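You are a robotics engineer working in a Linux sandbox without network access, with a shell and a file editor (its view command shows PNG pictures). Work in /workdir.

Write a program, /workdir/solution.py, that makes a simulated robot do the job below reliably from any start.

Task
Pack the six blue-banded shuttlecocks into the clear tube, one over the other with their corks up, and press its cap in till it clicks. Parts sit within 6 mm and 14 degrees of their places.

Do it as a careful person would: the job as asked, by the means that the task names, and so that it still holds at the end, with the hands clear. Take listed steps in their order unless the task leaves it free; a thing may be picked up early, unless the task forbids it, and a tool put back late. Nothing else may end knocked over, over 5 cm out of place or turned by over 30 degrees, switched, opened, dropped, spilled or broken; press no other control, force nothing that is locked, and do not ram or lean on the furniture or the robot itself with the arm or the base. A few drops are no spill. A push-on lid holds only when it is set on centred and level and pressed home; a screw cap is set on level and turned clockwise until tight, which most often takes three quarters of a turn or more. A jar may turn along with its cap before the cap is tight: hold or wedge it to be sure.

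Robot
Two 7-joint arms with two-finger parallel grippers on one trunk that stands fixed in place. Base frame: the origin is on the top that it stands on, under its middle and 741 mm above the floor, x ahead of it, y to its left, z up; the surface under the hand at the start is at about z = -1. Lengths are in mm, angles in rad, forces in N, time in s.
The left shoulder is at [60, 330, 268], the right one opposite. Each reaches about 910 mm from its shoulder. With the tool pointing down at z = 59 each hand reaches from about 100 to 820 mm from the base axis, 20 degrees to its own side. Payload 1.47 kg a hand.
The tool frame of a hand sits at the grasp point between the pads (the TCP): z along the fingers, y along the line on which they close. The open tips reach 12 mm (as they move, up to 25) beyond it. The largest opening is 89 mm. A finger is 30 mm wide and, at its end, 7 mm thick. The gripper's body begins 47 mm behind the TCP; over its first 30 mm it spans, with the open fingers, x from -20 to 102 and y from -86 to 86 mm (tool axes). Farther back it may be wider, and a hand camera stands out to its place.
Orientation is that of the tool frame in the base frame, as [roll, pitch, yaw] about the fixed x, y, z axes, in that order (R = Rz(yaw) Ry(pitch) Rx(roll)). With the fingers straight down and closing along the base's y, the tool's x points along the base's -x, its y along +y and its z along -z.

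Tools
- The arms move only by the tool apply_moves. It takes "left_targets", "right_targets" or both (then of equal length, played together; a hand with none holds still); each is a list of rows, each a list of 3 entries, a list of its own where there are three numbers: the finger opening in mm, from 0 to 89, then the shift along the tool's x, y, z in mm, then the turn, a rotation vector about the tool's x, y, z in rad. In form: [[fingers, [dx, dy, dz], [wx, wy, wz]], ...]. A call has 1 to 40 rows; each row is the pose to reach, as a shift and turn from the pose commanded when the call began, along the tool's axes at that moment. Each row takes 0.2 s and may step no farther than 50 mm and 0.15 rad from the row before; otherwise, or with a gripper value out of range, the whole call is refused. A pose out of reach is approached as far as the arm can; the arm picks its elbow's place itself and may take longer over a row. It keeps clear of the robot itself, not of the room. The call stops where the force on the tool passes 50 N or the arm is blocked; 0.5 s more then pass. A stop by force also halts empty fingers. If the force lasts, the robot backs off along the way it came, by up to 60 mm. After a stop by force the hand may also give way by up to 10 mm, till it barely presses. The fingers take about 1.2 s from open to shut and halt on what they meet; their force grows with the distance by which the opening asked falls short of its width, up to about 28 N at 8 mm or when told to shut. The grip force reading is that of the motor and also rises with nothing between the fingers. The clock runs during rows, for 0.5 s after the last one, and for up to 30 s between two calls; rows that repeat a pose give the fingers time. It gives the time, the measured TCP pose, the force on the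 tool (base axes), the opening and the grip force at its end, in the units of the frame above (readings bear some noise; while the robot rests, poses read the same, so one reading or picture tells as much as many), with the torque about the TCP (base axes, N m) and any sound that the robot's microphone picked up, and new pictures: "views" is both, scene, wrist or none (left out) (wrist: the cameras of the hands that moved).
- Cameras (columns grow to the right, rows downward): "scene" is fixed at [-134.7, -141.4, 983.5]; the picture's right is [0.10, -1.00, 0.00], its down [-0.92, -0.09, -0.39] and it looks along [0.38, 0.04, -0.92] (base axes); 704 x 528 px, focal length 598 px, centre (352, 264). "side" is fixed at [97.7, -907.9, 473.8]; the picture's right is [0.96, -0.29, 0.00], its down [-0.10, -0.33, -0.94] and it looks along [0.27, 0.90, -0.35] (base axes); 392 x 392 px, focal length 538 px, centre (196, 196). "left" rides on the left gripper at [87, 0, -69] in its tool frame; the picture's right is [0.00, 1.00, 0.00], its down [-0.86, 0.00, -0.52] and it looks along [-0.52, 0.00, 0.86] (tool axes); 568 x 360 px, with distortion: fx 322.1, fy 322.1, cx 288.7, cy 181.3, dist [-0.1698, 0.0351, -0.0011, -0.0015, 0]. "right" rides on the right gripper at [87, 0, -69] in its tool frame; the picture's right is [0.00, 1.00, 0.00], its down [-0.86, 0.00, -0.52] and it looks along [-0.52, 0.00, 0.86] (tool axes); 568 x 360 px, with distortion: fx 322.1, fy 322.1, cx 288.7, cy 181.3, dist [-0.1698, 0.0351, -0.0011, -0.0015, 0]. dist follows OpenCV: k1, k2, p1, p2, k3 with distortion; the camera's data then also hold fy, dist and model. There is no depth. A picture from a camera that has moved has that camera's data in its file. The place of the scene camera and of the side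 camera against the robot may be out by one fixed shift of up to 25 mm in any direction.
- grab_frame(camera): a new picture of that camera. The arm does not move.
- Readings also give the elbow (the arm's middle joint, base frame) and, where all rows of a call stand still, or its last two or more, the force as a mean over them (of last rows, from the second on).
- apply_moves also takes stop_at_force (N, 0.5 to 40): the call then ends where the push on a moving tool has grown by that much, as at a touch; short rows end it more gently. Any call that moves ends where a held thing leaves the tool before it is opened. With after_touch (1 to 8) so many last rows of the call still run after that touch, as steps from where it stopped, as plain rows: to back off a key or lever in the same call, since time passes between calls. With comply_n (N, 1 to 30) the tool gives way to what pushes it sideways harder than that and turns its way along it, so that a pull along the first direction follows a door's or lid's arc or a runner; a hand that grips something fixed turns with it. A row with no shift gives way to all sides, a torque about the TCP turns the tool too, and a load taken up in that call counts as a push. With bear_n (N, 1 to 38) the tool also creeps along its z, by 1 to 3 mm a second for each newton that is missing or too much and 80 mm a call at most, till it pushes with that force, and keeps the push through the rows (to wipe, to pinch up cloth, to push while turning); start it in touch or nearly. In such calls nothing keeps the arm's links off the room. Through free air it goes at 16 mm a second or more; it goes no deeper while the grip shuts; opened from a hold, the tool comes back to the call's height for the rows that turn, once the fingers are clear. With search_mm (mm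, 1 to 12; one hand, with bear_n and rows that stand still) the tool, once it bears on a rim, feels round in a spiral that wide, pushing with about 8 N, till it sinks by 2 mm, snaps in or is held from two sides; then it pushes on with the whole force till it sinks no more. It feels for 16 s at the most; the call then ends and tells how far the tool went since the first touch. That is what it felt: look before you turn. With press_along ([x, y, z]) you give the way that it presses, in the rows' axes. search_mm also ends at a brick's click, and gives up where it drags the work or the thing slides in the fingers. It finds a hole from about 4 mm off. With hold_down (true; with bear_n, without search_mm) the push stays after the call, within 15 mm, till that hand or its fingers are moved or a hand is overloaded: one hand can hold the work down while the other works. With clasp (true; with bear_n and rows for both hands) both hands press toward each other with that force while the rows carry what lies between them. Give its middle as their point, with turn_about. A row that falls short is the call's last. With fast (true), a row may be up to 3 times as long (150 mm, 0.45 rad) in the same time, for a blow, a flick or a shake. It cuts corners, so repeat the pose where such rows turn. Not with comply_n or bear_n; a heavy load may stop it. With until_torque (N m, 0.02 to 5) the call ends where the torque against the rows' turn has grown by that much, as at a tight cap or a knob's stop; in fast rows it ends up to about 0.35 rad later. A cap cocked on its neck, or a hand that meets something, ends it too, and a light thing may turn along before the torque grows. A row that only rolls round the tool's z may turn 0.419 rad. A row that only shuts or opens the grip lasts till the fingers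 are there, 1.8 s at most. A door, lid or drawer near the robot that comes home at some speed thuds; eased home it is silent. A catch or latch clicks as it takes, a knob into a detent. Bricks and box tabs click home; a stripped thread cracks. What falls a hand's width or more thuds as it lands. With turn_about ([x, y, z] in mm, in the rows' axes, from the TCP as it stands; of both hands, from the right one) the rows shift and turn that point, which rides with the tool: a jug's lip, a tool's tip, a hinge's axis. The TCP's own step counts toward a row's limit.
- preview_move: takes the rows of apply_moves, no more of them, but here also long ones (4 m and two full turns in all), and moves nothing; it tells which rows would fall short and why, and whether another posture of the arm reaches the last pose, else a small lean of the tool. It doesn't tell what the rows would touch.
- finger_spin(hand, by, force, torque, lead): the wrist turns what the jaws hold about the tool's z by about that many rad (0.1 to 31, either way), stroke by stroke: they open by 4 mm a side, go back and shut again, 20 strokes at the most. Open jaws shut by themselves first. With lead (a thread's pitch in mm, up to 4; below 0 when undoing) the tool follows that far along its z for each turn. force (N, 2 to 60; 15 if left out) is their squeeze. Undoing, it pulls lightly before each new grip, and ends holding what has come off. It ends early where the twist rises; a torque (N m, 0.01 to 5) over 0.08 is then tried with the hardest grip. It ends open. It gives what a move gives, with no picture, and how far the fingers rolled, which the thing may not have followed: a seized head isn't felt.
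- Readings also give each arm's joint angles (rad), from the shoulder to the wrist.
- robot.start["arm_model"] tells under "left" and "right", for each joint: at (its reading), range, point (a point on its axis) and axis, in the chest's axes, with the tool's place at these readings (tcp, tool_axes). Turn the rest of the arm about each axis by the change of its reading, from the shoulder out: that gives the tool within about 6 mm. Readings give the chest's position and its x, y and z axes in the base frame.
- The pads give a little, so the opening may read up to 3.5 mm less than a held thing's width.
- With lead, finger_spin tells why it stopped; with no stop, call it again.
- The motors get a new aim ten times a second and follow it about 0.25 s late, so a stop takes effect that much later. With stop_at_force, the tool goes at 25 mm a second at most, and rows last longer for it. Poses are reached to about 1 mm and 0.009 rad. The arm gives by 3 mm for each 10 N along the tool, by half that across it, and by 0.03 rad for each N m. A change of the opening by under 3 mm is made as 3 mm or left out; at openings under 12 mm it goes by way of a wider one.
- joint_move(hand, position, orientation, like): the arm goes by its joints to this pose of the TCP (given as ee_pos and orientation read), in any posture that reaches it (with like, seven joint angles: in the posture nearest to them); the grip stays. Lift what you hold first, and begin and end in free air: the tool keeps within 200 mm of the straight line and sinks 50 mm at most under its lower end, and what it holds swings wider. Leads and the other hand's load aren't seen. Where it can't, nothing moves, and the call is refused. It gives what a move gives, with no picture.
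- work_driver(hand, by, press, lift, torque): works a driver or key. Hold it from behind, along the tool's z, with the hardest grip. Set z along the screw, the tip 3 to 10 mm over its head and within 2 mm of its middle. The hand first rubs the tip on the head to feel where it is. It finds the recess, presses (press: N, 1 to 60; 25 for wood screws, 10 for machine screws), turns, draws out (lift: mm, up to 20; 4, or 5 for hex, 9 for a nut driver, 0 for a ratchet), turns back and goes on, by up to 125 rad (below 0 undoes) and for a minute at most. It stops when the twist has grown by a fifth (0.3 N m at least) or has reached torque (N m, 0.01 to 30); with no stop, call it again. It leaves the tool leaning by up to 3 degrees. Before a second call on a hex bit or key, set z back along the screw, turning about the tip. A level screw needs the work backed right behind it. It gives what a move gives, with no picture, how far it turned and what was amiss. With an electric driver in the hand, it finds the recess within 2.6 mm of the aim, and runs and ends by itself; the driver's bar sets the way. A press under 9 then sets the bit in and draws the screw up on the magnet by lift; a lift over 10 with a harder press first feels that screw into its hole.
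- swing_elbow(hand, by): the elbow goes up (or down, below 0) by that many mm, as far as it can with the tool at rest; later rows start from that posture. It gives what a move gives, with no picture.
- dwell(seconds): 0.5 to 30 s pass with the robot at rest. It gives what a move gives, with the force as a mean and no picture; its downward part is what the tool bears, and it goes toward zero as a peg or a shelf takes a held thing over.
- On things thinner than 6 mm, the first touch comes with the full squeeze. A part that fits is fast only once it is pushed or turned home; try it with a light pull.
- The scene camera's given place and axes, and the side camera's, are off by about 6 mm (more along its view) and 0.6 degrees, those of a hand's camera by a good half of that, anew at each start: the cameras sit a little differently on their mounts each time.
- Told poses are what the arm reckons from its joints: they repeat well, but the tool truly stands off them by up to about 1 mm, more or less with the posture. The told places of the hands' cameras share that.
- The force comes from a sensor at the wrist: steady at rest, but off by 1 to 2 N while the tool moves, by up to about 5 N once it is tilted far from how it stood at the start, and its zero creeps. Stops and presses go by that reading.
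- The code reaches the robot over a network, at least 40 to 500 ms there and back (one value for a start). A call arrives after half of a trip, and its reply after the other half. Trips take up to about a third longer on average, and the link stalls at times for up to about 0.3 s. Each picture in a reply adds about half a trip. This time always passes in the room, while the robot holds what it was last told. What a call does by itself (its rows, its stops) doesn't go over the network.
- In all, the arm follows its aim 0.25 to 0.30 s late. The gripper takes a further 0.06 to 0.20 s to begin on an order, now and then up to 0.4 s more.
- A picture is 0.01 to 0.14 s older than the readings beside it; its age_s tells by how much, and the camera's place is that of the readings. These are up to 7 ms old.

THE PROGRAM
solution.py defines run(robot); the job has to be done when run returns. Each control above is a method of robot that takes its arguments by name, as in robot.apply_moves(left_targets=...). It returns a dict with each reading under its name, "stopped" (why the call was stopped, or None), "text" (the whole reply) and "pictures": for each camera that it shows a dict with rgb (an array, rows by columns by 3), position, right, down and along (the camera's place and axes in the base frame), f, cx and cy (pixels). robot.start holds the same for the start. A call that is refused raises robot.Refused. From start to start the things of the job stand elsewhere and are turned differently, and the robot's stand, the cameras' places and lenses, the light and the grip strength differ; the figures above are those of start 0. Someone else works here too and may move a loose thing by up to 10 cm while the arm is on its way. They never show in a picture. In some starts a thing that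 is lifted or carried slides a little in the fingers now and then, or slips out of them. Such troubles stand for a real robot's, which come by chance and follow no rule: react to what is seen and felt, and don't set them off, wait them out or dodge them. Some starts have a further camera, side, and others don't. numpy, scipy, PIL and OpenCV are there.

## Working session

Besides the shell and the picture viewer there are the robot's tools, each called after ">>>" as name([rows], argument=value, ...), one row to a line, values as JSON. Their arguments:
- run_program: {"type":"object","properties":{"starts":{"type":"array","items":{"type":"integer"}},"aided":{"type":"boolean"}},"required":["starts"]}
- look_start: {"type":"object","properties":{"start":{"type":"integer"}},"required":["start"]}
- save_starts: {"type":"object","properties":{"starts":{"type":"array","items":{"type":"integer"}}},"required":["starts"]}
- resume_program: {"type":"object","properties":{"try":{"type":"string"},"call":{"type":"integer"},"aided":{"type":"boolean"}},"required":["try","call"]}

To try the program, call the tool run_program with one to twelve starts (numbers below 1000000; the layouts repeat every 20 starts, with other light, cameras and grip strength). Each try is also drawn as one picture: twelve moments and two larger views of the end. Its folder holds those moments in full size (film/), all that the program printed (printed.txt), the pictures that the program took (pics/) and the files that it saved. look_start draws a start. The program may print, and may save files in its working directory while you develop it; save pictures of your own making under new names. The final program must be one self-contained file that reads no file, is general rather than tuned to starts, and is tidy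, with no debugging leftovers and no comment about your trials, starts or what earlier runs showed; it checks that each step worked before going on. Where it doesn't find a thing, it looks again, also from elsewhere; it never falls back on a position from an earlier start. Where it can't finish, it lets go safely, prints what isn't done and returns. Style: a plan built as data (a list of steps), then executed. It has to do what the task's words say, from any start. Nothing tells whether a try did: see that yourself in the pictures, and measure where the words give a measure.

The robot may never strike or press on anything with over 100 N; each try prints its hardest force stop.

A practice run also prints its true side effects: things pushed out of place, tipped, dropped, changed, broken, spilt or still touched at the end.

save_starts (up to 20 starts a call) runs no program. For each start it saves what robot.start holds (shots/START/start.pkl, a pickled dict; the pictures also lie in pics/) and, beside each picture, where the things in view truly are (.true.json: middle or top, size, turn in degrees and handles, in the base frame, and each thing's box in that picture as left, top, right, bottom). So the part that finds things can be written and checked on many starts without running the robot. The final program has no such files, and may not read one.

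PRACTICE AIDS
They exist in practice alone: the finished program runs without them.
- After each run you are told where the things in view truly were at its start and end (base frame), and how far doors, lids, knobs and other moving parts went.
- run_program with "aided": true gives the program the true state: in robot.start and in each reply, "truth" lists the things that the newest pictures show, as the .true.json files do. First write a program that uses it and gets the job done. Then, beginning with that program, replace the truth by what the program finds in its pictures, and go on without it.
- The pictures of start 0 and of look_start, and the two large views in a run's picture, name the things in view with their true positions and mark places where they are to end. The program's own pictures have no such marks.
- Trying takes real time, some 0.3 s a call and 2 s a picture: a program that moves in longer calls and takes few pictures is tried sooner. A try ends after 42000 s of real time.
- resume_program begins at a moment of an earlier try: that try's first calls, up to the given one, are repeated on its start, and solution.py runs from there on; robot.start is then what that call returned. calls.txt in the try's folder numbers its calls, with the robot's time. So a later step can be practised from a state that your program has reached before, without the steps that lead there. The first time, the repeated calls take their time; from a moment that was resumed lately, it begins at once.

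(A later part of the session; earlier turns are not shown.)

```bash
cd /workdir/dev && sed -n 1,420p p3_job.py
```

```text
# ---------------------------------------------------------------- the job

WANTED = 6
OPEN, LOOSE, ON_CORK, ON_KNOB = 45.0, 32.0, 22.0, 17.0  # finger openings
CORK_IN_TOOL = np.array([0.0, 0.0, 12.0])
CAMERA_IN_TOOL = np.array([87.0, 0.0, -69.0])
HOVER, TRAVEL = 50.0, 112.0  # behind a grasp for a close look; over the rim for carrying
DEEPEST = 13.0  # how far the TCP of an upright hand goes under the rim
MOST_PITCH, SLANT = 0.5, 0.95  # the largest tilt of the hand in the tube, and at the table
# From where the table is looked over: the hand, and how far to the left it goes.
LOOKOUTS = (("left", 170.0), ("right", -420.0), ("right", -110.0))


def shuttle_grasps(shuttle):
    """The ways to take a shuttlecock by its cork, the handiest first: pose, cost and how it will sit in the fingers."""
    if shuttle.stands:
        for tilt, facing in itertools.product((0.0, -0.25, -0.45, -0.7), BEARINGS):
            yield pose_with(CORK_IN_TOOL, shuttle.cork, facing, tilt), -60 * tilt, Hold(CORK_IN_TOOL, -tilt)
        return
    ways = [(1, SLANT), (1, 0.6), *itertools.product((1, -1), (0.0, -0.25, 0.25, -0.5, 0.5))]
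    for bank, (side, tilt) in itertools.product((0.0, -0.15, 0.15, -0.3, 0.3), ways):
        axes = turn(bank * shuttle.axis) @ axes_of(pose_of(shuttle.cork, bearing(-side * shuttle.axis), tilt))
        along = np.clip(5 * side - 12 * np.sin(tilt), -8, 8)
        # How far the fingertips can go past the cork's middle before a corner nears the table.
        depth = (CORK_RADIUS - 1.5 - np.abs(axes[2]) @ (15, 24, 0) - along * axes[2, 0]) / -axes[2, 2]
        hold = Hold(np.array([along, 0.0, fingertip(ON_CORK) - min(depth, 9.5)]),
                    side * (np.pi / 2 - LYING_SLOPE) - tilt)
        if depth > 3.5:
            cost = 0 if tilt == SLANT else 40 - depth
            yield pose_with(hold.point, shuttle.cork, *angles_of(axes)), cost, hold


def cap_grasp(cap, facing, tilt):
    """The fingers on the knob, their lower corners just clear of the cap's face."""
    lean = np.sin(tilt)
    on_tips = Hold(np.array([-15 * lean, 0.0, fingertip(ON_KNOB)]), -tilt)
    return pose_with(on_tips.at(-CAP_FACE - 1.3 - 15 * (abs(lean) - lean ** 2)), cap, facing, tilt)


class Job:
    def __init__(self, robot):
        self.robot = robot
        self.sounds = []
        self.hands = {side: Hand(robot, side, self.sounds) for side in ("left", "right")}
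        self.hand = self.hands["left"]
        self.room = None
        self.scene_shift = None
        self.spots = None
        self.taken_at = None
        self.chosen, self.failed = [], []  # approaches, each a hand and its pose
        self.surveys = self.packed = 0
        self.top_cork = None
        self.tube_seen = self.capped = False

    @property
    def clicked(self):
        return any("snap" in sound or "click" in sound for sound in self.sounds)

    # Getting about

    def above(self, pose):
        """The pose at carrying height over a given one, well out from both shoulders."""
        place = np.r_[pose[:2], max(pose[2], (self.room.rim[2] if self.room else TUBE_HEIGHT) + TRAVEL)]
        for hand in self.hands.values():
            place = place + max(190 - apart(place, hand.shoulder), 0) * heading(hand.reach_bearing(place))
        return pose_of(place, *pose[3:])

    def route(self, goal):
        """Up, across and down; a hand that leans far is set upright for the way across."""
        start, end = self.above(self.hand.pose), self.above(goal)
        across_top = [pose_of(pose[:3], pose[3]) for pose in (start, end) if abs(pose[4]) > MOST_PITCH]
        return [start, *across_top, end, goal]

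    def park(self):
        outward = 0.6 * np.sign(self.hand.shoulder[1])
        self.hand.move(*self.route(pose_of(self.hand.shoulder + 330 * heading(outward) + 150 * UP, outward)))

    def use(self, hand):
        if hand is not self.hand:
            self.park()
            self.hand = hand
        return hand

    def gap(self, hand, pose, thing):
        """The least room that a hand has on its way down to a pose at a thing."""
        hover = drawn_back(pose, HOVER)
        way = [pose, *np.linspace(hover, self.above(hover), 4)[:3]]
        return self.room.clearance(np.vstack([hand.balls(step) for step in way]), thing)

    def merit(self, hand, pose, thing):
        """A hand's room and ease at a pose, less where the like has failed; below zero where it can't go there."""
        strain = hand.strain(pose)
        if np.isinf(strain) or hand.overreaches(self.above(pose)) or (gap := self.gap(hand, pose, thing)) < -6:
            return -1.0
        doubt = sum(1 + max(np.cos(pose[3] - earlier[3]), 0) for other, earlier in self.failed
                    if other is hand and apart(pose, earlier) < 50)
        return 1000 + min(gap, 25) - 100 * (gap < 2) - 3 * strain - 10 * doubt - 18 * (hand is not self.hand)

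    def hover_at_best(self, hands, options, thing):
        """Takes a hand to just short of the best of the poses (each with a cost) and returns that pose."""
        rated = [(merit - cost, hand, pose) for hand in hands for pose, cost in options
                 if (merit := self.merit(hand, pose, thing)) > 0]
        for merit, hand, pose in sorted(rated, key=lambda entry: -entry[0])[:80]:
            self.use(hand)
            route = self.route(drawn_back(pose, HOVER))
            if hand.reaches(*route, pose):
                self.chosen = [(hand, pose)]
                print("      chose", hand.side, pose[:3], np.round(pose[3:], 2).tolist(), round(merit), "of", len(rated), "gap", round(self.room.clearance(hand.balls(pose), thing)), "roll", round(hand.strain(pose), 1))  #dev
                if self.gap(hand, pose, thing) < 12:
                    hand.move(*route[:-1])
                    hand.creep(route[-1])
                else:
                    hand.move(*route)
                return pose
        raise Setback("no hand has room to get there")

    # Looking

    def look_from_above(self):
        aside = 45.0 * ((self.surveys + 1) % 3 - 1)
        self.surveys += 1
        views = []
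        for side, y in LOOKOUTS:
            hand = self.use(self.hands[side])
            hand.opening = OPEN
            hand.move(*self.route(pose_of([430 - abs(aside), y + aside, 440], 0.0, 0.2)))
            views.append(hand.look())
        return views

    def look_into_tube(self, rim, aside=0.0):
        pose = pose_with(CAMERA_IN_TOOL + aside * Y, rim + 170 * UP, self.hand.reach_bearing(rim), 0.35)
        near = apart(self.hand.pose, rim) < 80 and self.hand.pose[2] > rim[2] + 50
        self.hand.move(*([pose] if near else self.route(pose)))
        return self.hand.look()

    def find_tube(self, views, scene):
        rims = [rim for rim in map(find_rim, [*reversed(views), View(scene)]) if rim is not None]
        rim = find_rim(self.look_into_tube(rims[0])) if rims else None
        if rim is None:
            raise Setback("the tube is not to be seen")
        rim_in_scene = find_rim(View(scene))
        if rim_in_scene is not None and apart(rim_in_scene, rim) < 50:
            self.scene_shift = rim - rim_in_scene
        print("      rim", rim, rims, self.scene_shift)  #dev
        self.room = Room(rim, views, [hand.shoulder for hand in self.hands.values()])

    def inspect_tube(self):
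        """Sees whether the cap is on the tube and, if it is not, how high the stack is."""
        rim = self.room.rim
        views = [self.look_into_tube(rim, aside) for aside in (-35, 35)]
        self.capped = all(fit_cap(view, rim + CAP_SEAT * UP, (5, 5, 5, 0)) is not None for view in views)
        self.tube_seen = self.capped or any(fit_rim(view, rim, (5, 5, 0)) is not None for view in views)
        if not self.tube_seen:
            raise Setback("the tube is not where it was")
        self.top_cork = None if self.capped else find_top_cork(views, rim)
        if self.top_cork is not None:
            self.packed = round((self.top_cork[2] - rim[2] - FIRST_CORK) / STACK_PITCH) + 1
        return views

    def lift_and_inspect(self):
        self.hand.move(raised(self.hand.pose, 15), step=5)
        self.hand.move(raised(self.hand.pose, 55), step=20)
        self.hand.opening = OPEN
        self.inspect_tube()

    def survey(self):
        """Looks over the table from several places and notes all that is on it."""
        views = self.look_from_above()
        scene = self.robot.grab_frame(camera="scene")["pictures"]["scene"]
        if not self.tube_seen:
            self.find_tube(views, scene)
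        views += self.inspect_tube()
        if self.scene_shift is not None:
            views.append(View(scene, self.scene_shift))
        room = self.room
        room.shuttles = find_shuttles(views, room, lying_too=self.surveys > 1)
        room.cap = None if self.capped else find_cap(views, room)
        if self.spots is None and room.shuttles:
            homes = [np.r_[shuttle.cork[:2], room.table] for shuttle in room.shuttles]
            self.spots = np.mean(list(itertools.combinations_with_replacement(homes, 2)), axis=1)
        for s in room.shuttles: print("      shuttle", s.cork, s.axis, round(s.blueness, 2), round(s.votes, 2))  #dev

    # Shuttlecocks

    def take(self, pose, opening, width):
        """Goes down from the close look, shuts the fingers and checks that they hold a thing of that width."""
        hand = self.hand
        hand.creep(drawn_back(pose, HOVER - 10), drawn_back(pose, 12))
        if hand.move(pose, step=2, stop_at_force=3)["stopped"]:
            hand.move(raised(hand.pose, 2))
        self.taken_at = hand.pose
        hand.grip(opening)
        if abs(hand.width - width) > 2.5:
            hand.grip(OPEN)
            raise Setback("the fingers did not shut on it as they should")

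    def pick_shuttle(self, shuttle):
        """Takes a shuttlecock if a close look shows its band blue, and returns how it is held."""
        pose = self.hover_at_best(self.hands.values(), [grasp[:2] for grasp in shuttle_grasps(shuttle)], shuttle)
        seen = fit_shuttle(self.hand.look(), shuttle)
        if seen is None:
            raise Setback("a shuttlecock is not where it was")
        shuttle.cork, shuttle.axis, shuttle.blueness = seen.cork, seen.axis, seen.blueness
        if shuttle.blueness < 0:
            return None
        pose, _, hold = max(shuttle_grasps(shuttle), key=lambda grasp: np.sum(axes_of(grasp[0]) * axes_of(pose)))
        self.take(pose, ON_CORK, 26.6)
        return Hold((shuttle.cork - self.hand.place) @ self.hand.axes * [1, 0, 1], hold.pitch)

    def free_spots(self, thing):
        """Where a held thing can be put down: bare places among those at which the shuttlecocks stood."""
        return self.spots[[apart(spot, self.room.rim) > 115 and self.room.clearance(np.r_[spot, 45][None], thing) > 15
                           for spot in self.spots]]

    def set_down(self, shuttle, hold):
        """Stands a held shuttlecock on a free spot, or else lays it where a slanted hand can take it."""
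        stand = abs(hold.pitch) < SLANT + 0.1
        tilt = -hold.pitch if stand else np.sign(hold.pitch) * (np.pi / 2 - LYING_SLOPE) - hold.pitch
        options = []
        for spot, facing in itertools.product(self.free_spots(shuttle), BEARINGS):
            axis = axes_of(pose_of(spot, facing, tilt)) @ hold.axis
            cork = spot - SKIRT_FOOT * UP if stand else spot + 35 * heading(bearing(axis)) + (CORK_RADIUS + 0.5) * UP
            next_grasp = next(shuttle_grasps(Shuttle(cork, axis)))[0]
            ease = 1 if stand else max(self.merit(hand, next_grasp, shuttle) for hand in self.hands.values())
            if ease > 0:
                options.append((pose_with(hold.point, cork, facing, tilt), 0.02 * apart(spot, self.hand.pose) - ease))
        pose = self.hover_at_best([self.hand], options, shuttle)
        self.let_go_at(raised(pose, 1.0))
        shuttle.cork, shuttle.axis = pose[:3] + axes_of(pose) @ hold.point, axes_of(pose) @ hold.axis

    def let_go_at(self, pose):
        self.hand.move(raised(pose, 12), step=5, stop_at_force=6)
        self.hand.move(pose, step=2, stop_at_force=2)
        self.hand.grip(OPEN)
        self.hand.move(drawn_back(self.hand.pose, HOVER), step=15)

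    def see_rim_past(self, view, corners):
        """The rim as the working hand sees it past what it holds."""
        view.hide(self.hand.place + corners @ self.hand.axes.T)
        rim = fit_rim(view, self.room.rim, (5, 5, 0))
        print("      rim off", None if rim is None else rim - self.room.rim)  #dev
        return self.room.rim if rim is None else rim

    def insert(self, shuttle, hold):
        """Lines the held skirt up with the rim, lowers it as far as the fingers go into the tube and lets go."""
        hand, rim = self.hand, self.room.rim
        facing = hand.reach_bearing(rim)

        def skirt_at(height):
            return pose_with(hold.at(SKIRT_FOOT), rim + height * UP, facing, -hold.pitch)

        hand.move(*self.route(skirt_at(24)))
        for nudge in (0.0, -2.0, 2.0, -4.0, 4.0):
            view = hand.look()
            hold = fit_held_shuttle(view, hand.place, hand.axes, hold) if hand.holds else None
            if hold is None:
                raise Setback("the shuttlecock is not to be seen in the fingers")
            if abs(hold.pitch) > MOST_PITCH:
                return self.set_down(shuttle, hold)
            hem = arc(hold.at(SKIRT_FOOT), SKIRT_RADIUS + 3, *across(hold.axis, X))
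            rim = self.see_rim_past(view, np.vstack([hem, hold.point])) + nudge * heading(facing)
            hand.move(skirt_at(14))
            hand.move(skirt_at(8))
            hand.move(skirt_at(-10), step=2, stop_at_force=2)
            print("      entry", nudge, (hand.place + hand.axes @ (hold.point + SKIRT_FOOT * hold.axis) - rim) @ axes_of(pose_of(rim, facing)))  #dev
            if hand.pose[2] < skirt_at(-8)[2]:
                seat = FIRST_CORK + self.packed * STACK_PITCH + SKIRT_FOOT
                deepest = rim[2] - DEEPEST + 44 * abs(hold.pitch) - skirt_at(0)[2]
                return self.release(shuttle, skirt_at(max(seat, deepest)))
            hand.move(raised(hand.pose, skirt_at(24)[2] - hand.pose[2]), step=10)
        raise Setback("the skirt catches on the rim")

    def release(self, shuttle, pose):
        """Goes on down, lets go and checks that the stack has grown by one.

        A skirt that is in the tube is never drawn back, since its feathers can lift the tube out of its holder.
        """
        hand = self.hand
        for force in (2.5, 4.0, 6.0):
            if not hand.move(raised(pose, 8), step=5, stop_at_force=force)["stopped"]:
                hand.move(pose, step=1, stop_at_force=1.5)
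                break
            print("      release STUCK", hand.pose[2] - pose[2])  #dev
        print("      release", hand.pose[:3] - pose[:3], round(hand.pose[2] - self.room.rim[2], 1))  #dev
        hand.grip(LOOSE)
        if hand.width < LOOSE - 1.5:  # the fingers have met the tube's wall
            hand.grip(hand.width - 3)
        self.room.shuttles.remove(shuttle)
        self.packed = expected = self.packed + 1
        self.lift_and_inspect()
        if self.top_cork is None or self.packed < expected:
            raise Setback("the stack has not grown")
        self.packed = expected

    def has_room_at(self, shuttle):
        return any(self.merit(hand, pose, shuttle) > 0 and self.gap(hand, pose, shuttle) > 2
                   for pose, _, _ in shuttle_grasps(shuttle) for hand in self.hands.values())

    def rake_out(self, shuttle):
        """Sets the shut fingers behind the flare of a lying shuttlecock and draws it into the open."""
        hook = shuttle.at(VANE_TOP + 8) + 27 * UP
        pulls = [85 * heading(bearing(-shuttle.axis) + veer) for veer in (0.0, -0.3, 0.3, -0.6, 0.6)]
        pull = max(pulls, key=lambda pull: min(self.room.clearance(np.r_[hook + pull, 0][None], shuttle), 90))
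        options = []
        for facing, tilt in itertools.product(BEARINGS, (0.0, -0.3, 0.3, -0.6)):
            pose = pose_with(fingertip(0) * UP, hook, facing, tilt)
            options.append((pose, 10 * abs(tilt) - min(self.gap(self.hand, shifted(pose, pull), shuttle), 15)))
        pose = self.hover_at_best(self.hands.values(), options, shuttle)
        self.hand.grip(0.0)
        self.hand.creep(pose, shifted(pose, pull))
        self.hand.move(drawn_back(self.hand.pose, HOVER), step=15)
        self.survey()

    def pack_next(self):
        """Deals with the nearest shuttlecock that may be blue-banded: packs it, or first frees it or stands it up."""
        maybe_blue = [shuttle for shuttle in self.room.shuttles if shuttle.blueness > -CLEAR_COLOUR]
        if not maybe_blue:
            raise Setback("no further blue-banded shuttlecock is to be seen")
        maybe_blue.sort(key=lambda s: (s.blueness < CLEAR_COLOUR, not s.stands, apart(s.cork, self.room.rim)))
        shuttle = next(filter(self.has_room_at, maybe_blue), maybe_blue[0])
        if not shuttle.stands and not self.has_room_at(shuttle):
            self.rake_out(shuttle)
        elif (hold := self.pick_shuttle(shuttle)) is not None:
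            place = self.insert if abs(hold.pitch) < MOST_PITCH else self.set_down
            place(shuttle, hold)

    def pack(self, count):
        """Packs blue-banded shuttlecocks till the tube holds so many."""
        for _ in range(6):
            if self.packed >= count:
                return
            self.pack_next()
        raise Setback("the stack does not grow")

    def check_packed(self):
        """Looks over the table again, since a loose stack of five can stand as high as one of six."""
        self.survey()
        for _ in range(sum(shuttle.stands and shuttle.blueness > CLEAR_COLOUR for shuttle in self.room.shuttles)):
            print("      blue left")  #dev
            self.packed = WANTED - 1
            self.pack_next()
            self.inspect_tube()
        self.pack(WANTED)
        if self.packed > WANTED:
            raise Setback("the stack stands too high")

    def straighten_stack(self):
        """Rests the shut fingertips on a leaning top cork and draws it to the middle, which rights the whole stack."""
        hand, rim = self.hand, self.room.rim
        for allowed in (4.0, 5.0, 6.0):
            if self.top_cork is None:
                raise Setback("no cork shows at the top of the stack")
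            lean = (self.top_cork - rim) * [1, 1, 0]
            if np.linalg.norm(lean) < allowed:
                return
            facing = hand.reach_bearing(rim)
            facing += wrap(2 * (bearing(lean) - facing) + np.pi) / 2
            if self.feel_for(self.top_cork - 0.1 * lean + CORK_RADIUS * UP, facing, 2.0):
                hand.move(raised(hand.pose, -1.2), step=0.5)
                hand.move(pose_of(hand.place - 1.2 * lean - 3 * unit(lean), facing), step=1.5, stop_at_force=6)
            self.lift_and_inspect()

    def feel_for(self, top, facing, force):
        """Lowers the shut fingertips on to a top in or on the tube, and tells whether they touch."""
        touch = pose_with(fingertip(0) * UP, top, facing)
        self.hand.opening = 0.0
        self.hand.move(raised(touch, 40))
        self.hand.move(raised(touch, 12), step=5, stop_at_force=3)
        return bool(self.hand.move(raised(touch, -12), step=0.4 * force, stop_at_force=force)["stopped"])

    # The cap

    def take_cap(self):
        """Takes the cap by its knob and returns how it is held."""
        cap = self.room.cap
        if cap is None:
            raise Setback("the cap is not to be seen")
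        options = [(cap_grasp(cap, facing, tilt), 40 * np.sqrt(abs(tilt)))
                   for facing in BEARINGS for tilt in (0.0, 0.3, -0.3, -0.6, -0.75)]
        facing, tilt = self.hover_at_best(self.hands.values(), options, cap)[3:5]
        seen = fit_cap(self.hand.look(), cap, (5, 5, 0, 0))
        if seen is None:
            raise Setback("the cap is not where it was")
        self.take(cap_grasp(seen[:3], facing, tilt), ON_KNOB, 23.6)
        return Hold((seen[:3] - self.hand.place) @ self.hand.axes, -tilt)

    def bring_cap_out(self, hold):
        """Puts the held cap on a free spot where an upright hand has room to take it."""
        hand, room = self.hand, self.room
        options = []
        for spot in self.free_spots(room.cap) + CAP_HEIGHT * UP:
            ease = self.merit(hand, cap_grasp(spot, hand.reach_bearing(spot), 0.0), room.cap)
            cost = 0.05 * apart(spot, room.cap) - ease
            options += [(pose_with(hold.point, spot, facing, -hold.pitch), cost) for facing in BEARINGS]
        pose = self.hover_at_best([hand], options, room.cap)
        self.let_go_at(raised(pose, -2.0))
        room.cap = pose[:3] + axes_of(pose) @ hold.point

    def set_cap(self):
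        """Sets the cap on the tube, centred and level; one that had to be taken at a slant is first taken anew."""
        if self.capped:
            return
        hold = self.take_cap()
        if hold.pitch:
            self.bring_cap_out(hold)
            hold = self.take_cap()
        hand, rim = self.hand, self.room.rim
        facing = hand.reach_bearing(rim)

        def cap_at(height):
            return pose_with(hold.point, rim + (CAP_SEAT + height) * UP, facing, -hold.pitch)

        print("      expect", hold.point)  #dev
        hand.move(*self.route(cap_at(90)))
        view = hand.look()
        seen = fit_cap(view, hand.place + hand.axes @ hold.point, (5, 1, 5, 0.1), hand.axes @ hold.axis, hand.axes[:, 1])
        if seen is None or not hand.holds:
            raise Setback("the cap is not to be seen in the fingers")
```

```bash
cd /workdir/dev && sed -n 420,510p p3_job.py; cat x3.py; cat rep.sh log.sh; ls /workdir /workdir/tries 2>/dev/null | tail -30
```

```text
            raise Setback("the cap is not to be seen in the fingers")
        hold = Hold((seen[:3] - hand.place) @ hand.axes, hold.pitch + seen[3])
        print("      held cap", hold)  #dev
        rim = self.see_rim_past(view, arc(hold.point, CAP_RADIUS + 3, X, Y))
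        hand.move(cap_at(25))
        hand.move(cap_at(16))
        self.sounds.clear()
        hand.move(cap_at(-5), step=1, stop_at_force=3)
        print("      cap seat", hand.pose[2] - cap_at(0)[2])  #dev
        hand.grip(LOOSE)
        self.lift_and_inspect()
        if not self.capped:
            raise Setback("the cap is not on the tube")

    def press_cap(self):
        """Presses straight down on the knob with shut fingers, no harder than it takes to click."""
        self.set_cap()
        hand, rim = self.hand, self.room.rim
        if not self.feel_for(rim + (CAP_SEAT + KNOB_TOP) * UP, hand.reach_bearing(rim), 3.0):
            raise Setback("the fingers do not meet the cap")
        print("      touch", hand.pose[2] - rim[2] - 46)  #dev
        for force in (10, 16, 22, 30, 38):
            hand.move(*[hand.pose] * 4, bear_n=force)
            if self.clicked:
                break
        self.lift_and_inspect()
        if not (self.capped and self.clicked):
            raise Setback("the cap has not clicked home")

    # Setbacks

    def free_hand(self):
        """Puts back what the hand still holds, and raises it."""
        self.failed, self.chosen = self.failed + self.chosen, []
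        if self.hand.holds and self.taken_at is not None:
            self.hand.move(*self.route(drawn_back(self.taken_at, HOVER)))
            self.let_go_at(self.taken_at)
        self.hand.move(self.above(self.hand.pose))
        self.hand.opening = OPEN


@dataclass
class Step:
    what: str
    action: Callable
    arguments: tuple = ()
    tries: int = 5


PLAN = [
    Step("look over the table", Job.survey),
    *[Step(f"pack shuttlecock {count}", Job.pack, (count,)) for count in range(1, WANTED + 1)],
    Step("check the stack", Job.check_packed),
    Step("straighten the stack", Job.straighten_stack),
    Step("set the cap on the tube", Job.set_cap),
    Step("press the cap in", Job.press_cap),
    Step("take the hands away", Job.park),
]


def carry_out(job, step):
    """Does a step, with a new look after each setback, and tells whether it got done."""
    for attempt in range(step.tries):
        try:
            if attempt:
                job.free_hand()
                job.survey()
            step.action(job, *step.arguments)
            return True
        except (Setback, job.robot.Refused) as setback:
            print(f"{step.what}: {setback}")
    return False


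def run(robot):
    job = Job(robot)
    for number, step in enumerate(PLAN):
        print("==", step.what)  #dev
        if not carry_out(job, step):
            with contextlib.suppress(Setback, robot.Refused):
                job.free_hand()
                job.park()
            print("Not done:", "; ".join(left.what for left in PLAN[number:]))
            return
    print("Done: the shuttlecocks are packed and the cap has clicked home.")


def install(L):
    """Opens the fingers in mid carry, to practise the recovery."""
    seed = int(abs(L.start['right_ee_pos'][0]) * 10 + abs(L.start['left_ee_pos'][1]) * 10); rng = np.random.default_rng(seed)
    state = {'n': 0}; when = {int(rng.integers(1, 4)), int(rng.integers(5, 7))}
    def hook(name, k):
        if name != 'apply_moves': return
        key = next(x for x in k if x.endswith('_targets')); rows = k[key]; side = key.split('_')[0]
        if rows[0][0] == ON_CORK and len(rows) > 10 and L.st[side + '_ee_pos'][2] < 100 and any(f.name == 'insert' for f in traceback.extract_stack()):
            state['n'] += 1
            if state['n'] in when:
                at = int(rng.integers(1, min(9, len(rows) - 2)))
                for row in rows[at:]: row[0] = 34.0
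                r = L.r.apply_moves(**{key: rows[:at + 3]})
                r = dict(L.r.apply_moves(**{key: [[ON_CORK, [0, 0, 0], [0, 0, 0]]] * 2})); r['stopped'] = 'INJECTED drop in row %d' % at
                return r
    L.hook = hook
#!/bin/sh
# compact report of runs
python - "$@" <<'P'
import sys,glob,re,numpy as np
vec=lambda s:np.array([float(x) for x in re.findall(r'-?\d+\.?\d*',s)])
for pat in sys.argv[1:]:
  for d in sorted(glob.glob(f'/workdir/runs/{pat}*'),key=lambda d:(d.split('_')[0],int(d.split('start')[1]))):
    try: L=open(d+'/full.txt').read().split('\n')
    except Exception: print(d,'NO LOG');continue
    g=lambda p:[vec(l[len(p)+6:]) for l in L if l.startswith('      '+p)]
    top=g('top');E=g('entry');H=g('held [');F=g('fit')
    ch=[l.split()[1][0]+('%d'%round(abs(vec(l)[4])*10) if vec(l)[4] else '') for l in L if l.startswith('      chose')]
    print(d.split('/')[-1],' '.join(ch),'| lean',' '.join('%d'%np.hypot(*t[:2]) if t[3]>.55 else '-' for t in top),
      '| dz %d sc %.2f'%(max([abs((t[2]+149+12.5)%25-12.5) for t in top if t[3]>.55] or [0]),min([t[3] for t in top[1:]] or [0])),
      '| catch',[(e[0],e[3]) for e in map(np.ndarray.tolist,E) if e[3]<8],'STUCK'*sum('STUCK' in l for l in L),
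      '| swing %.1f slide %.0f sh %.2f'%(max([abs(h[1]) for h in H] or [0]),max([h[0] for h in H] or [0]),min([h[-1] for h in H] or [0])),
      '| thr %.2f'%min([f[-2] for f in F] or [0]),'| seat',[round(float(v[0]),1) for v in g('cap seat')+g('touch')],'short'*any('preview' in l for l in L),'BLUE'*any('blue left' in l for l in L))
P
#!/bin/sh
# usage: log.sh RUN [width]  : all but the calls
grep -v '^   # ' /workdir/runs/$1/full.txt | cut -c1-${2:-150}
/workdir:
dev
pics
runs
shots
solution.py
start0
tmp
```

```bash
cd /workdir/dev && cat p1_see.py
```

```text
"""Packs the six blue-banded shuttlecocks into the tube and presses its cap in.

Lengths are in mm, angles in rad, forces in N; places are in the base frame.
"""
import contextlib
import itertools
from dataclasses import dataclass
from typing import Callable

import cv2
import numpy as np
from scipy import ndimage
from scipy.optimize import least_squares
from scipy.spatial.transform import Rotation

X, Y, UP = np.eye(3)
BEARINGS = np.linspace(0, 2 * np.pi, 24, endpoint=False)
# The plan of the table before the robot: the size of a cell, and its first and last corner.
CELL, PLAN_FROM, PLAN_TO = 2.0, np.array([-100.0, -620.0]), np.array([700.0, 600.0])

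# A shuttlecock, measured along its axis from the middle of the cork's dome.
CORK_RADIUS = 12.8
BAND_TOP, BAND_FOOT = -7.0, -10.75
THREADS = ((-24.0, 14.85), (-36.0, 18.55))  # height and radius
PINCH = -6.0  # where it swings in the fingers
VANE_TOP, VANE_RADIUS = -45.0, 23.0
SKIRT_FOOT, SKIRT_RADIUS = -72.0, 31.0
HEM = (-73.0, 31.7)  # the tips of the feathers
LYING_SLOPE = -0.26
CLEAR_COLOUR = 0.08  # the least evidence that tells a band's colour
# The tube, measured from the middle of its blue rim.
RIM_RADIUS, TUBE_HEIGHT = 35.65, 234.0
FIRST_CORK, STACK_PITCH = -149.0, 25.0
# The cap, measured from the middle of its edge: over the table, over the rim, up to its face and its knob's top.
CAP_RADIUS, CAP_HEIGHT, CAP_SEAT, CAP_FACE, KNOB_TOP = 38.1, 9.5, 3.0, 3.0, 18.0


def unit(v):
    return v / (np.linalg.norm(v, axis=-1, keepdims=True) + 1e-12)


def heading(angle, slope=0.0):
    return np.array([np.cos(angle) * np.cos(slope), np.sin(angle) * np.cos(slope), np.sin(slope)])


def bearing(v):
    return np.arctan2(v[..., 1], v[..., 0])


def wrap(angle):
    return (angle + np.pi) % (2 * np.pi) - np.pi


def apart(a, b):
    """The level distance between two places."""
    return np.linalg.norm(np.asarray(a)[..., :2] - np.asarray(b)[..., :2], axis=-1)


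def turn(rotation_vector):
    return Rotation.from_rotvec(rotation_vector).as_matrix()


def turn_of(matrix):
    return Rotation.from_matrix(matrix).as_rotvec()


# ---------------------------------------------------------------- pictures

class View:
    """A picture with its camera. Its fields are logarithms, so that light and shade cancel."""

    def __init__(self, picture, shift=0.0):
        self.eye = np.array(picture["position"], float) + shift
        self.axes = np.array([picture["right"], picture["down"], picture["along"]], float)
        self.focal = np.array([picture["f"], picture.get("fy", picture["f"])])
        self.centre = np.array([picture["cx"], picture["cy"]])
        self.dist = np.array(picture.get("dist", np.zeros(5)), float)
        smooth = cv2.GaussianBlur(np.asarray(picture["rgb"], np.float32), (0, 0), 0.6)
        red, green, blue = np.moveaxis(np.log(smooth + 20.0), -1, 0)
        self.size = np.array(red.shape[::-1])
        self.light = red
        self.blue = blue - red - np.median(blue - red)
        self.green = green - red - np.median(green - red)
        self.clear = np.ones(red.shape, np.uint8)

    def project(self, points):
        x, y, depth = np.moveaxis((points - self.eye) @ self.axes.T, -1, 0)
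        depth = np.maximum(depth, 0.5 * np.hypot(x, y) + 1e-6)
        x, y = x / depth, y / depth
        k1, k2, p1, p2, k3 = self.dist
        r2 = x * x + y * y
        scale = 1 + r2 * (k1 + r2 * (k2 + r2 * k3))
        bent = [x * scale + 2 * p1 * x * y + p2 * (r2 + 2 * x * x),
                y * scale + 2 * p2 * x * y + p1 * (r2 + 2 * y * y)]
        return np.stack(bent, -1) * self.focal + self.centre

    def scale(self, point):
        """Pixels for a millimetre at a point."""
        return self.focal[0] / np.linalg.norm(point - self.eye)

    def shifts(self, point, moves):
        """How far a point's picture goes for each of its moves."""
        return self.project(point + moves) - self.project(point)

    def overlap(self, first, second, size):
        return np.linalg.norm(self.project(first) - self.project(second)) < size * self.scale(first)

    @staticmethod
    def read(field, pixels):
        return ndimage.map_coordinates(field, [pixels[..., 1], pixels[..., 0]], order=1, mode="nearest")

    def shows(self, pixels):
        inside = np.all((pixels > 2) & (pixels < self.size - 3), axis=-1)
        return inside & (self.read(self.clear, pixels) > 0)

    def hide(self, corners):
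        """Marks what lies behind a convex body as unseen."""
        cv2.fillConvexPoly(self.clear, cv2.convexHull(self.project(corners).round().astype(np.int32)), 0)

    def edges(self, outline):
        """Pixels on an outline (lines that run anticlockwise round a thing) and their outward normals."""
        lines = [self.project(line) for line in outline]
        pixels = np.concatenate([(line[1:] + line[:-1]) / 2 for line in lines])
        along = unit(np.concatenate([np.diff(line, axis=0) for line in lines]))
        return pixels, along[:, ::-1] * [-1, 1]

    def support(self, field, outline, width, contrast, shifts=np.zeros((1, 2))):
        """For each shift of an outline, the share of it where the field falls outward."""
        pixels, normals = self.edges(outline)
        pixels = pixels + shifts[:, None]
        fall = self.read(field, pixels - width * normals) - self.read(field, pixels + width * normals)
        shown = self.shows(pixels)
        votes = np.sum(np.clip(fall / contrast, -0.5, 1) * shown, axis=1)
        return votes / np.maximum(shown.sum(axis=1), 0.7 * len(normals))

    def best(self, field, outline_of, trials, width, contrast):
        return max(trials, key=lambda trial: self.support(field, outline_of(trial), width, contrast)[0])

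    def fit(self, field, outline_of, guess, spread, reaches, contrast, line_width=None):
        """Fits an outline's parameters to the field's edges, or to a thin line of a given width.

        Returns the parameters and the share of the outline that agrees with the picture.
        """
        guess, spread = np.array(guess, float), np.array(spread, float)
        found, change, share = guess, np.zeros(len(guess)), 0.0
        for reach in reaches:
            pixels, normals = self.edges(outline_of(found))
            steps = np.arange(-reach - 6, reach + 6.01, 0.2)
            profile = self.read(field, pixels[:, None] + steps[:, None] * normals[:, None])
            if line_width:
                answer = (ndimage.gaussian_filter1d(profile, 1.7 * line_width)
                          - ndimage.gaussian_filter1d(profile, 4.0 * line_width))
            else:
                answer = -15 * ndimage.gaussian_filter1d(profile, 4, order=1)
            answer = answer * (np.abs(steps) <= reach) * (1 - 0.3 * (steps / reach) ** 2)
            aims = pixels + steps[answer.argmax(axis=1), None] * normals
            shown = self.shows(pixels)
            used = shown & (answer.max(axis=1) > contrast)

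            def misses(values):
                return np.sum((self.edges(outline_of(values))[0] - aims) * normals, axis=1)[used]

            change = least_squares(lambda c: np.r_[misses(guess + spread * c), 0.5 * c], change,
                                   loss="soft_l1", f_scale=0.5, max_nfev=15).x
            found = guess + spread * change
            share = np.sum(np.abs(misses(found)) < 1.5) / max(shown.sum(), 0.5 * len(shown))
        return found, share

    def plan_view(self, field, height):
        """The field as it lies on a level plane: the cells' places, their values and whether they are seen."""
        x, y = np.meshgrid(*[np.arange(*ends, CELL) for ends in zip(PLAN_FROM, PLAN_TO)], indexing="ij")
        places = np.stack([x, y, np.full_like(x, height)], -1)
        pixels = self.project(places)
        return places, self.read(field, pixels), self.shows(pixels)


def cell_of(places):
    cells = (np.clip(places[..., :2], PLAN_FROM, PLAN_TO - CELL) - PLAN_FROM) / CELL
    return tuple(np.moveaxis(cells.astype(int), -1, 0))


def disc(radius):
    return cv2.getStructuringElement(cv2.MORPH_ELLIPSE, (2 * radius + 1, 2 * radius + 1))


def level_moves(reach, step):
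    steps = np.arange(-reach, reach + step / 2, step)
    return np.array([(x, y, 0.0) for x in steps for y in steps])


def peaks(places, score, least, most):
    top = (score == ndimage.maximum_filter(score, 9)) & (score > least)
    return places[top][np.argsort(-score[top])[:most]]


# ---------------------------------------------------------------- outlines

def arc(centre, radius, first, second, start=0.0, end=2 * np.pi, count=48):
    angles = np.linspace(start, end, count + 1)[:, None]
    return centre + radius * (np.cos(angles) * first + np.sin(angles) * second)


def across(axis, toward):
    """Two directions square to an axis; the first is the nearest to the given one."""
    second = unit(np.cross(axis, toward + 1e-6 * X))
    return np.cross(second, axis), second


def dome_outline(eye, cork, axis, start=np.pi / 2, end=3 * np.pi / 2):
    distance = np.linalg.norm(eye - cork)
    sight = (eye - cork) / distance
    lean = CORK_RADIUS / distance
    return arc(cork + CORK_RADIUS * lean * sight, CORK_RADIUS * np.sqrt(1 - lean ** 2),
               *across(sight, -axis), start, end, 24)


def band_outline(eye, cork, axis, height=BAND_TOP, half=1.2):
    return arc(cork + height * axis, CORK_RADIUS, *across(axis, eye - cork), -half, half, 18)


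def cork_outline(eye, cork, axis):
    return [dome_outline(eye, cork, axis), band_outline(eye, cork, axis)]


def skirt_outline(eye, cork, axis):
    near, side = across(axis, eye - cork)
    foot = cork + SKIRT_FOOT * axis
    above, beside = (eye - foot) @ axis, (eye - foot) @ near
    taper = (SKIRT_RADIUS - VANE_RADIUS) / (VANE_TOP - SKIRT_FOOT)
    half = np.arccos(np.clip((SKIRT_RADIUS - above * taper) / (beside + 1e-6), -1, 1))
    hem = arc(foot, SKIRT_RADIUS, near, side, -half, half if above > 0 else half - 2 * np.pi, 28)
    if half > 2.4:
        return [hem]
    tops = arc(cork + VANE_TOP * axis, VANE_RADIUS, near, side, -half, half, 1)
    return [np.linspace(tops[0], hem[0], 6), hem, np.linspace(hem[-1], tops[1], 6)]


def shuttle_outline(eye, cork, axis):
    return cork_outline(eye, cork, axis) + skirt_outline(eye, cork, axis)


def thread_outline(eye, cork, axis):
    """The band and the two threads, which stay sharp in the gripper's shade."""
    outline = [band_outline(eye, cork, axis, BAND_TOP, 1.0), band_outline(eye, cork, axis, BAND_FOOT, 1.0)[::-1]]
    for height, radius in THREADS:
        thread = arc(cork + height * axis, radius, *across(axis, eye - cork), -0.9, 0.9, 24)
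        outline += [thread - 1.3 * axis, thread[::-1] + 1.3 * axis]
    return outline


def fingertip(opening):
    """How far the fingertips reach beyond the TCP."""
    return np.interp(opening, [0, 26, 38, 50, 70, 89], [25.0, 24.6, 23.7, 22.3, 18.2, 12.0])


def finger_outline(opening):
    """The edges of the two fingers that stand out against the room, in the tool's frame."""
    inner, outer, tip = opening / 2, opening / 2 + 7, fingertip(opening)
    ends = [[(15, outer, tip - 14), (15, outer, tip - 3)], [(15, outer - 1, tip), (15, inner + 3, tip)],
            [(11, inner, tip), (-11, inner, tip)], [(-15, inner, tip - 4), (-15, inner, tip - 18)]]
    lines = [np.linspace(*pair, 7) + [-1.0, 0.0, 1.3] for pair in ends]  # blur makes them look farther off
    return lines + [line[::-1] * [1, -1, 1] for line in lines]


# ---------------------------------------------------------------- finding things

@dataclass(eq=False)
class Shuttle:
    cork: np.ndarray
    axis: np.ndarray  # from the skirt to the cork
    blueness: float = 0.0

    def at(self, height):
        return self.cork + height * self.axis

    @property
    def stands(self):
        return self.axis[2] > 0.7


@dataclass
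class Hold:
    """How a thing sits in the fingers: its place in the tool's frame and its swing about the closing line."""
    point: np.ndarray
    pitch: float

    @property
    def axis(self):
        return -np.array([np.sin(self.pitch), 0.0, np.cos(self.pitch)])

    def at(self, height):
        return self.point + height * self.axis


def fit_mount(view, place, axes, opening):
    """How far a hand's camera sits off its told place (tool axes), judged by the fingers; or None."""
    def outline_of(shift):
        return [place + (line - shift) @ axes.T for line in finger_outline(opening)]

    shifts = np.mgrid[-12:13:3, -12:13:3, -12:13:3].reshape(3, -1).T
    guess = view.best(-view.light, outline_of, shifts, 5, 1.0)
    shift, share = view.fit(-view.light, outline_of, guess, (6, 6, 6), (10, 4, 2), 0.1)
    return shift if share > 0.65 else None


def fit_rim(view, guess, spread):
    """The middle of the tube's rim, a thin blue ring, near a guess; or None."""
    rim, share = view.fit(view.blue, lambda v: [arc(v, RIM_RADIUS, X, Y, count=72)], guess, spread, (10, 3, 2),
                          0.02, line_width=max(1.5, 3 * view.scale(guess)))
    return rim if share > 0.65 and abs(rim[2] - guess[2]) < 40 else None


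def find_rim(view):
    thin = cv2.morphologyEx(view.blue, cv2.MORPH_TOPHAT, np.ones((11, 11), np.uint8))
    places, values, shown = view.plan_view(np.minimum(thin, 0.25), TUBE_HEIGHT - 5)
    off_ring = np.abs(CELL * np.hypot(*np.mgrid[-24:25, -24:25]) - RIM_RADIUS)
    ring, flanks = off_ring < 2, (off_ring > 4) & (off_ring < 9)
    score = cv2.filter2D(values * shown, -1, ring / ring.sum() - flanks / flanks.sum())
    rims = (fit_rim(view, guess, (20, 20, 20)) for guess in peaks(places, score, 0.05, 3))
    return next((rim for rim in rims if rim is not None), None)


def find_open_table(views, table):
    """For each cell of the plan, how far it is from the pale boards and from all that was not seen."""
    votes = 0.0
    for view in views:
        _, paleness, shown = view.plan_view(view.light - np.median(view.light) - 2 * view.blue, table)
        pale = cv2.morphologyEx(np.uint8(paleness > 0.45), cv2.MORPH_CLOSE, disc(5))
        votes = votes + shown * (0.55 - pale)
    blocked = cv2.morphologyEx(np.uint8(votes <= 0), cv2.MORPH_CLOSE, disc(5))
    blocked = cv2.morphologyEx(np.uint8(ndimage.binary_fill_holes(blocked)), cv2.MORPH_OPEN, disc(25))
    return CELL * (ndimage.distance_transform_edt(1 - blocked) - ndimage.distance_transform_edt(blocked))


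def band_colour(view, cork, axis):
    """Evidence for a blue band (above zero) or a green one (below); larger from near and from the side."""
    heights = np.linspace(BAND_TOP + 6, BAND_FOOT - 3, 14)
    pixels = view.project(np.array([band_outline(view.eye, cork, axis, height, 0.9) for height in heights]))
    if not view.shows(pixels).all():
        return 0.0
    blue, green = [view.read(field, pixels).mean(axis=1) for field in (view.blue, view.green)]
    return (blue - green)[np.argmax(blue + green)] - (blue - green)[0]


def shuttle_score(view, cork, axis, reach=4):
    """How well a shuttlecock near this pose explains the picture, and the cork's best level place."""
    scale = view.scale(cork)
    moves = level_moves(reach, 2)
    shifts = view.shifts(cork, moves)
    head = view.support(view.light, cork_outline(view.eye, cork, axis), 1 + 1.5 * scale, 0.2, shifts)
    skirt = view.support(view.light, skirt_outline(view.eye, cork, axis), 1 + 4 * scale, 0.2, shifts)
    score = (head + skirt + np.minimum(head, skirt)) / 3
    return score.max(), cork + moves[score.argmax()]


def bright_spots(view, height):
    places, light, shown = view.plan_view(view.light, height)
    spot = cv2.GaussianBlur(light, (0, 0), 3.5) - cv2.GaussianBlur(light, (0, 0), 6)
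    return peaks(places, spot * shown, 0.02, 80)


def find_shuttles(views, room, lying_too):
    """The shuttlecocks on the table: those guesses on which the views agree best."""
    rests = [(-SKIRT_FOOT, [UP])]
    if lying_too:
        rests.append((CORK_RADIUS, [heading(angle, LYING_SLOPE) for angle in BEARINGS]))
    guesses = []
    for view, (height, axes) in itertools.product(views, rests):
        for spot in filter(room.is_open, bright_spots(view, room.table + height)):
            axis = view.best(view.light, lambda a: shuttle_outline(view.eye, spot, a), axes, 3, 0.2)
            score, cork = shuttle_score(view, spot, axis)
            if score > 0.6:
                seen = [(other, *shuttle_score(other, cork, axis)) for other in views]
                votes = sum(max(score - 0.5, 0) for _, score, _ in seen)
                blueness = sum(band_colour(other, place, axis) for other, score, place in seen if score > 0.6)
                guesses.append((votes, view, Shuttle(cork, axis, blueness)))
    found = []
    for votes, view, shuttle in sorted(guesses, key=lambda guess: -guess[0]):
        if votes > 0.4 and not any(view.overlap(shuttle.at(-35), other.at(-35), 30) for other in found):
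            found.append(shuttle)
            shuttle.votes = votes  #dev
    return found


def fit_shuttle(view, shuttle):
    """The shuttlecock as a close look shows it, or None if it is not there."""
    def posed(values):
        return view.eye, values[:3], UP if shuttle.stands else heading(*values[3:])

    guess, spread = np.r_[shuttle.cork, bearing(shuttle.axis), LYING_SLOPE], (5, 5, 0, 0.02, 0)
    if shuttle.stands:
        moves = level_moves(18, 1)
        head = [dome_outline(*posed(guess))[::2]] + thread_outline(*posed(guess))[:2]
        guess[:3] += moves[view.support(view.light, head, 2.5, 0.7, view.shifts(shuttle.cork, moves)).argmax()]
    else:
        guess[:3] = shuttle_score(view, shuttle.cork, shuttle.axis, reach=16)[1]
        guess, _ = view.fit(view.light, lambda v: shuttle_outline(*posed(v)), guess, (5, 5, 0, 0.2, 0), (14, 6, 3), 0.05)
    guess, _ = view.fit(view.light, lambda v: cork_outline(*posed(v)), guess, spread, (5, 3), 0.05)
    found, _ = view.fit(view.light, lambda v: [dome_outline(*posed(v))] + thread_outline(*posed(v)), guess, spread,
                        (3, 2), 0.05)
    _, cork, axis = posed(found)
    blueness = band_colour(view, cork, axis)
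    banded = view.support(view.light, thread_outline(*posed(found))[:2], 1.5, 0.2)[0]
    print("      fit", cork, cork - shuttle.cork, np.round([bearing(axis), banded, blueness], 2).tolist())  #dev
    return Shuttle(cork, axis, blueness) if banded > 0.45 and abs(blueness) > CLEAR_COLOUR else None


def fit_held_shuttle(view, place, axes, hold):
    """How the shuttlecock sits in the fingers after any slide along its axis or swing; or None."""
    def hold_of(values):
        slide, swing, aside = values
        axis = Hold(hold.point, hold.pitch + swing).axis
        return Hold(hold.at(PINCH - slide) - PINCH * axis + aside * Y, hold.pitch + swing)

    def outline_of(values):
        cork, axis = place + axes @ hold_of(values).point, axes @ hold_of(values).axis
        hem = arc(cork + HEM[0] * axis, HEM[1], *across(axis, view.eye - cork), -0.8, 0.8)
        return thread_outline(view.eye, cork, axis) + [hem]

    slides = [np.r_[slide, 0, 0] for slide in np.arange(-15, 20, 0.7)]
    guess = view.best(view.light, lambda v: outline_of(v)[:2], slides, 2, 0.5)
    swings = [guess + [slide + 10 * swing, swing, 0] for swing in np.arange(-0.3, 0.3, 0.015) for slide in (-1, 0, 1)]
    guess = view.best(view.light, outline_of, swings, 2, 0.3)
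    found, share = view.fit(view.light, outline_of, guess, (5, 0.1, 1), (3, 2, 2), 0.05)
    print("      held", found * [1, 57.3, 1], round(share, 2))  #dev
    return hold_of(found) if share > 0.5 else None


def find_top_cork(views, rim):
    """The uppermost cork in the tube, a smooth disc in a wreath of ribs, from two views; or None."""
    def likeness(view, cork):
        shifts = view.shifts(cork, moves)
        rings = np.array([view.project(arc(cork - 5 * UP, radius, X, Y, count=64)[1:]) for radius in (14.0, 11.6)])
        light = view.read(view.light, rings[:, None] + shifts[:, None])
        ripple = np.abs(light - ndimage.uniform_filter1d(light, 5, mode="wrap"))
        outside, inside = np.minimum(ripple / 0.03, 1).mean(axis=-1)
        return outside - inside + 0.5 * view.support(view.light, cork_outline(view.eye, cork, UP), 1.2, 0.15, shifts)

    moves = level_moves(22.5, 1.25)
    centres = rim + np.arange(FIRST_CORK - 9, 40, 3)[:, None] * UP
    scores = np.mean([[likeness(view, centre) for centre in centres] for view in views], axis=0)
    level, move = np.unravel_index(scores.argmax(), scores.shape)
    print("      top", centres[level] + moves[move] - rim, round(scores.max(), 2))  #dev
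    return centres[level] + moves[move] if scores.max() > 0.55 else None


def fit_cap(view, guess, spread, axis=UP, hinge=X):
    """The cap's middle and its lean about a hinge, near a guess; or None."""
    def outline_of(values, radius=CAP_RADIUS):
        return [arc(values[:3], radius, *across(turn(values[3] * hinge) @ axis, hinge))]

    moves = level_moves(15, 3)
    shifts = view.shifts(guess, moves)
    score = view.support(view.blue, outline_of(np.r_[guess, 0]), 1 + 3 * view.scale(guess), 0.5, shifts)
    found, share = view.fit(view.blue, outline_of, np.r_[guess + moves[score.argmax()], 0], spread, (12, 4, 2), 0.05)
    pixels = view.project(outline_of(found, 27)[0])
    face = view.read(view.blue, pixels[view.shows(pixels)])
    print("      cap", found[:3], found[:3] - guess, round(found[3] * 57.3, 1), round(share, 2), len(face) and round(float(np.median(face)), 2))  #dev
    return found if share > 0.5 and np.sum(face > 0.3) > 0.6 * len(face) else None


def find_cap(views, room):
    """The middle of the cap on the table, or None."""
    radius = CELL * np.hypot(*np.mgrid[-26:27, -26:27])
    face, surround = radius < CAP_RADIUS - 4, (radius > CAP_RADIUS + 5) & (radius < CAP_RADIUS + 13)
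    votes = 0.0
    for view in views:
        places, blue, shown = view.plan_view(np.clip(view.blue / 0.2 - 1.2, 0, 1), room.table + CAP_HEIGHT)
        score = cv2.filter2D(blue * shown, -1, face / face.sum() - 2 * surround / surround.sum())
        votes = votes + np.maximum(score - 0.4, 0)
    print("      cap votes", [(p[:2].tolist(), round(float(votes[cell_of(p)]), 2)) for p in peaks(places, votes, 0.05, 3)])  #dev
    return next(filter(room.is_open, peaks(places, votes, 0.35, 3)), None)
```

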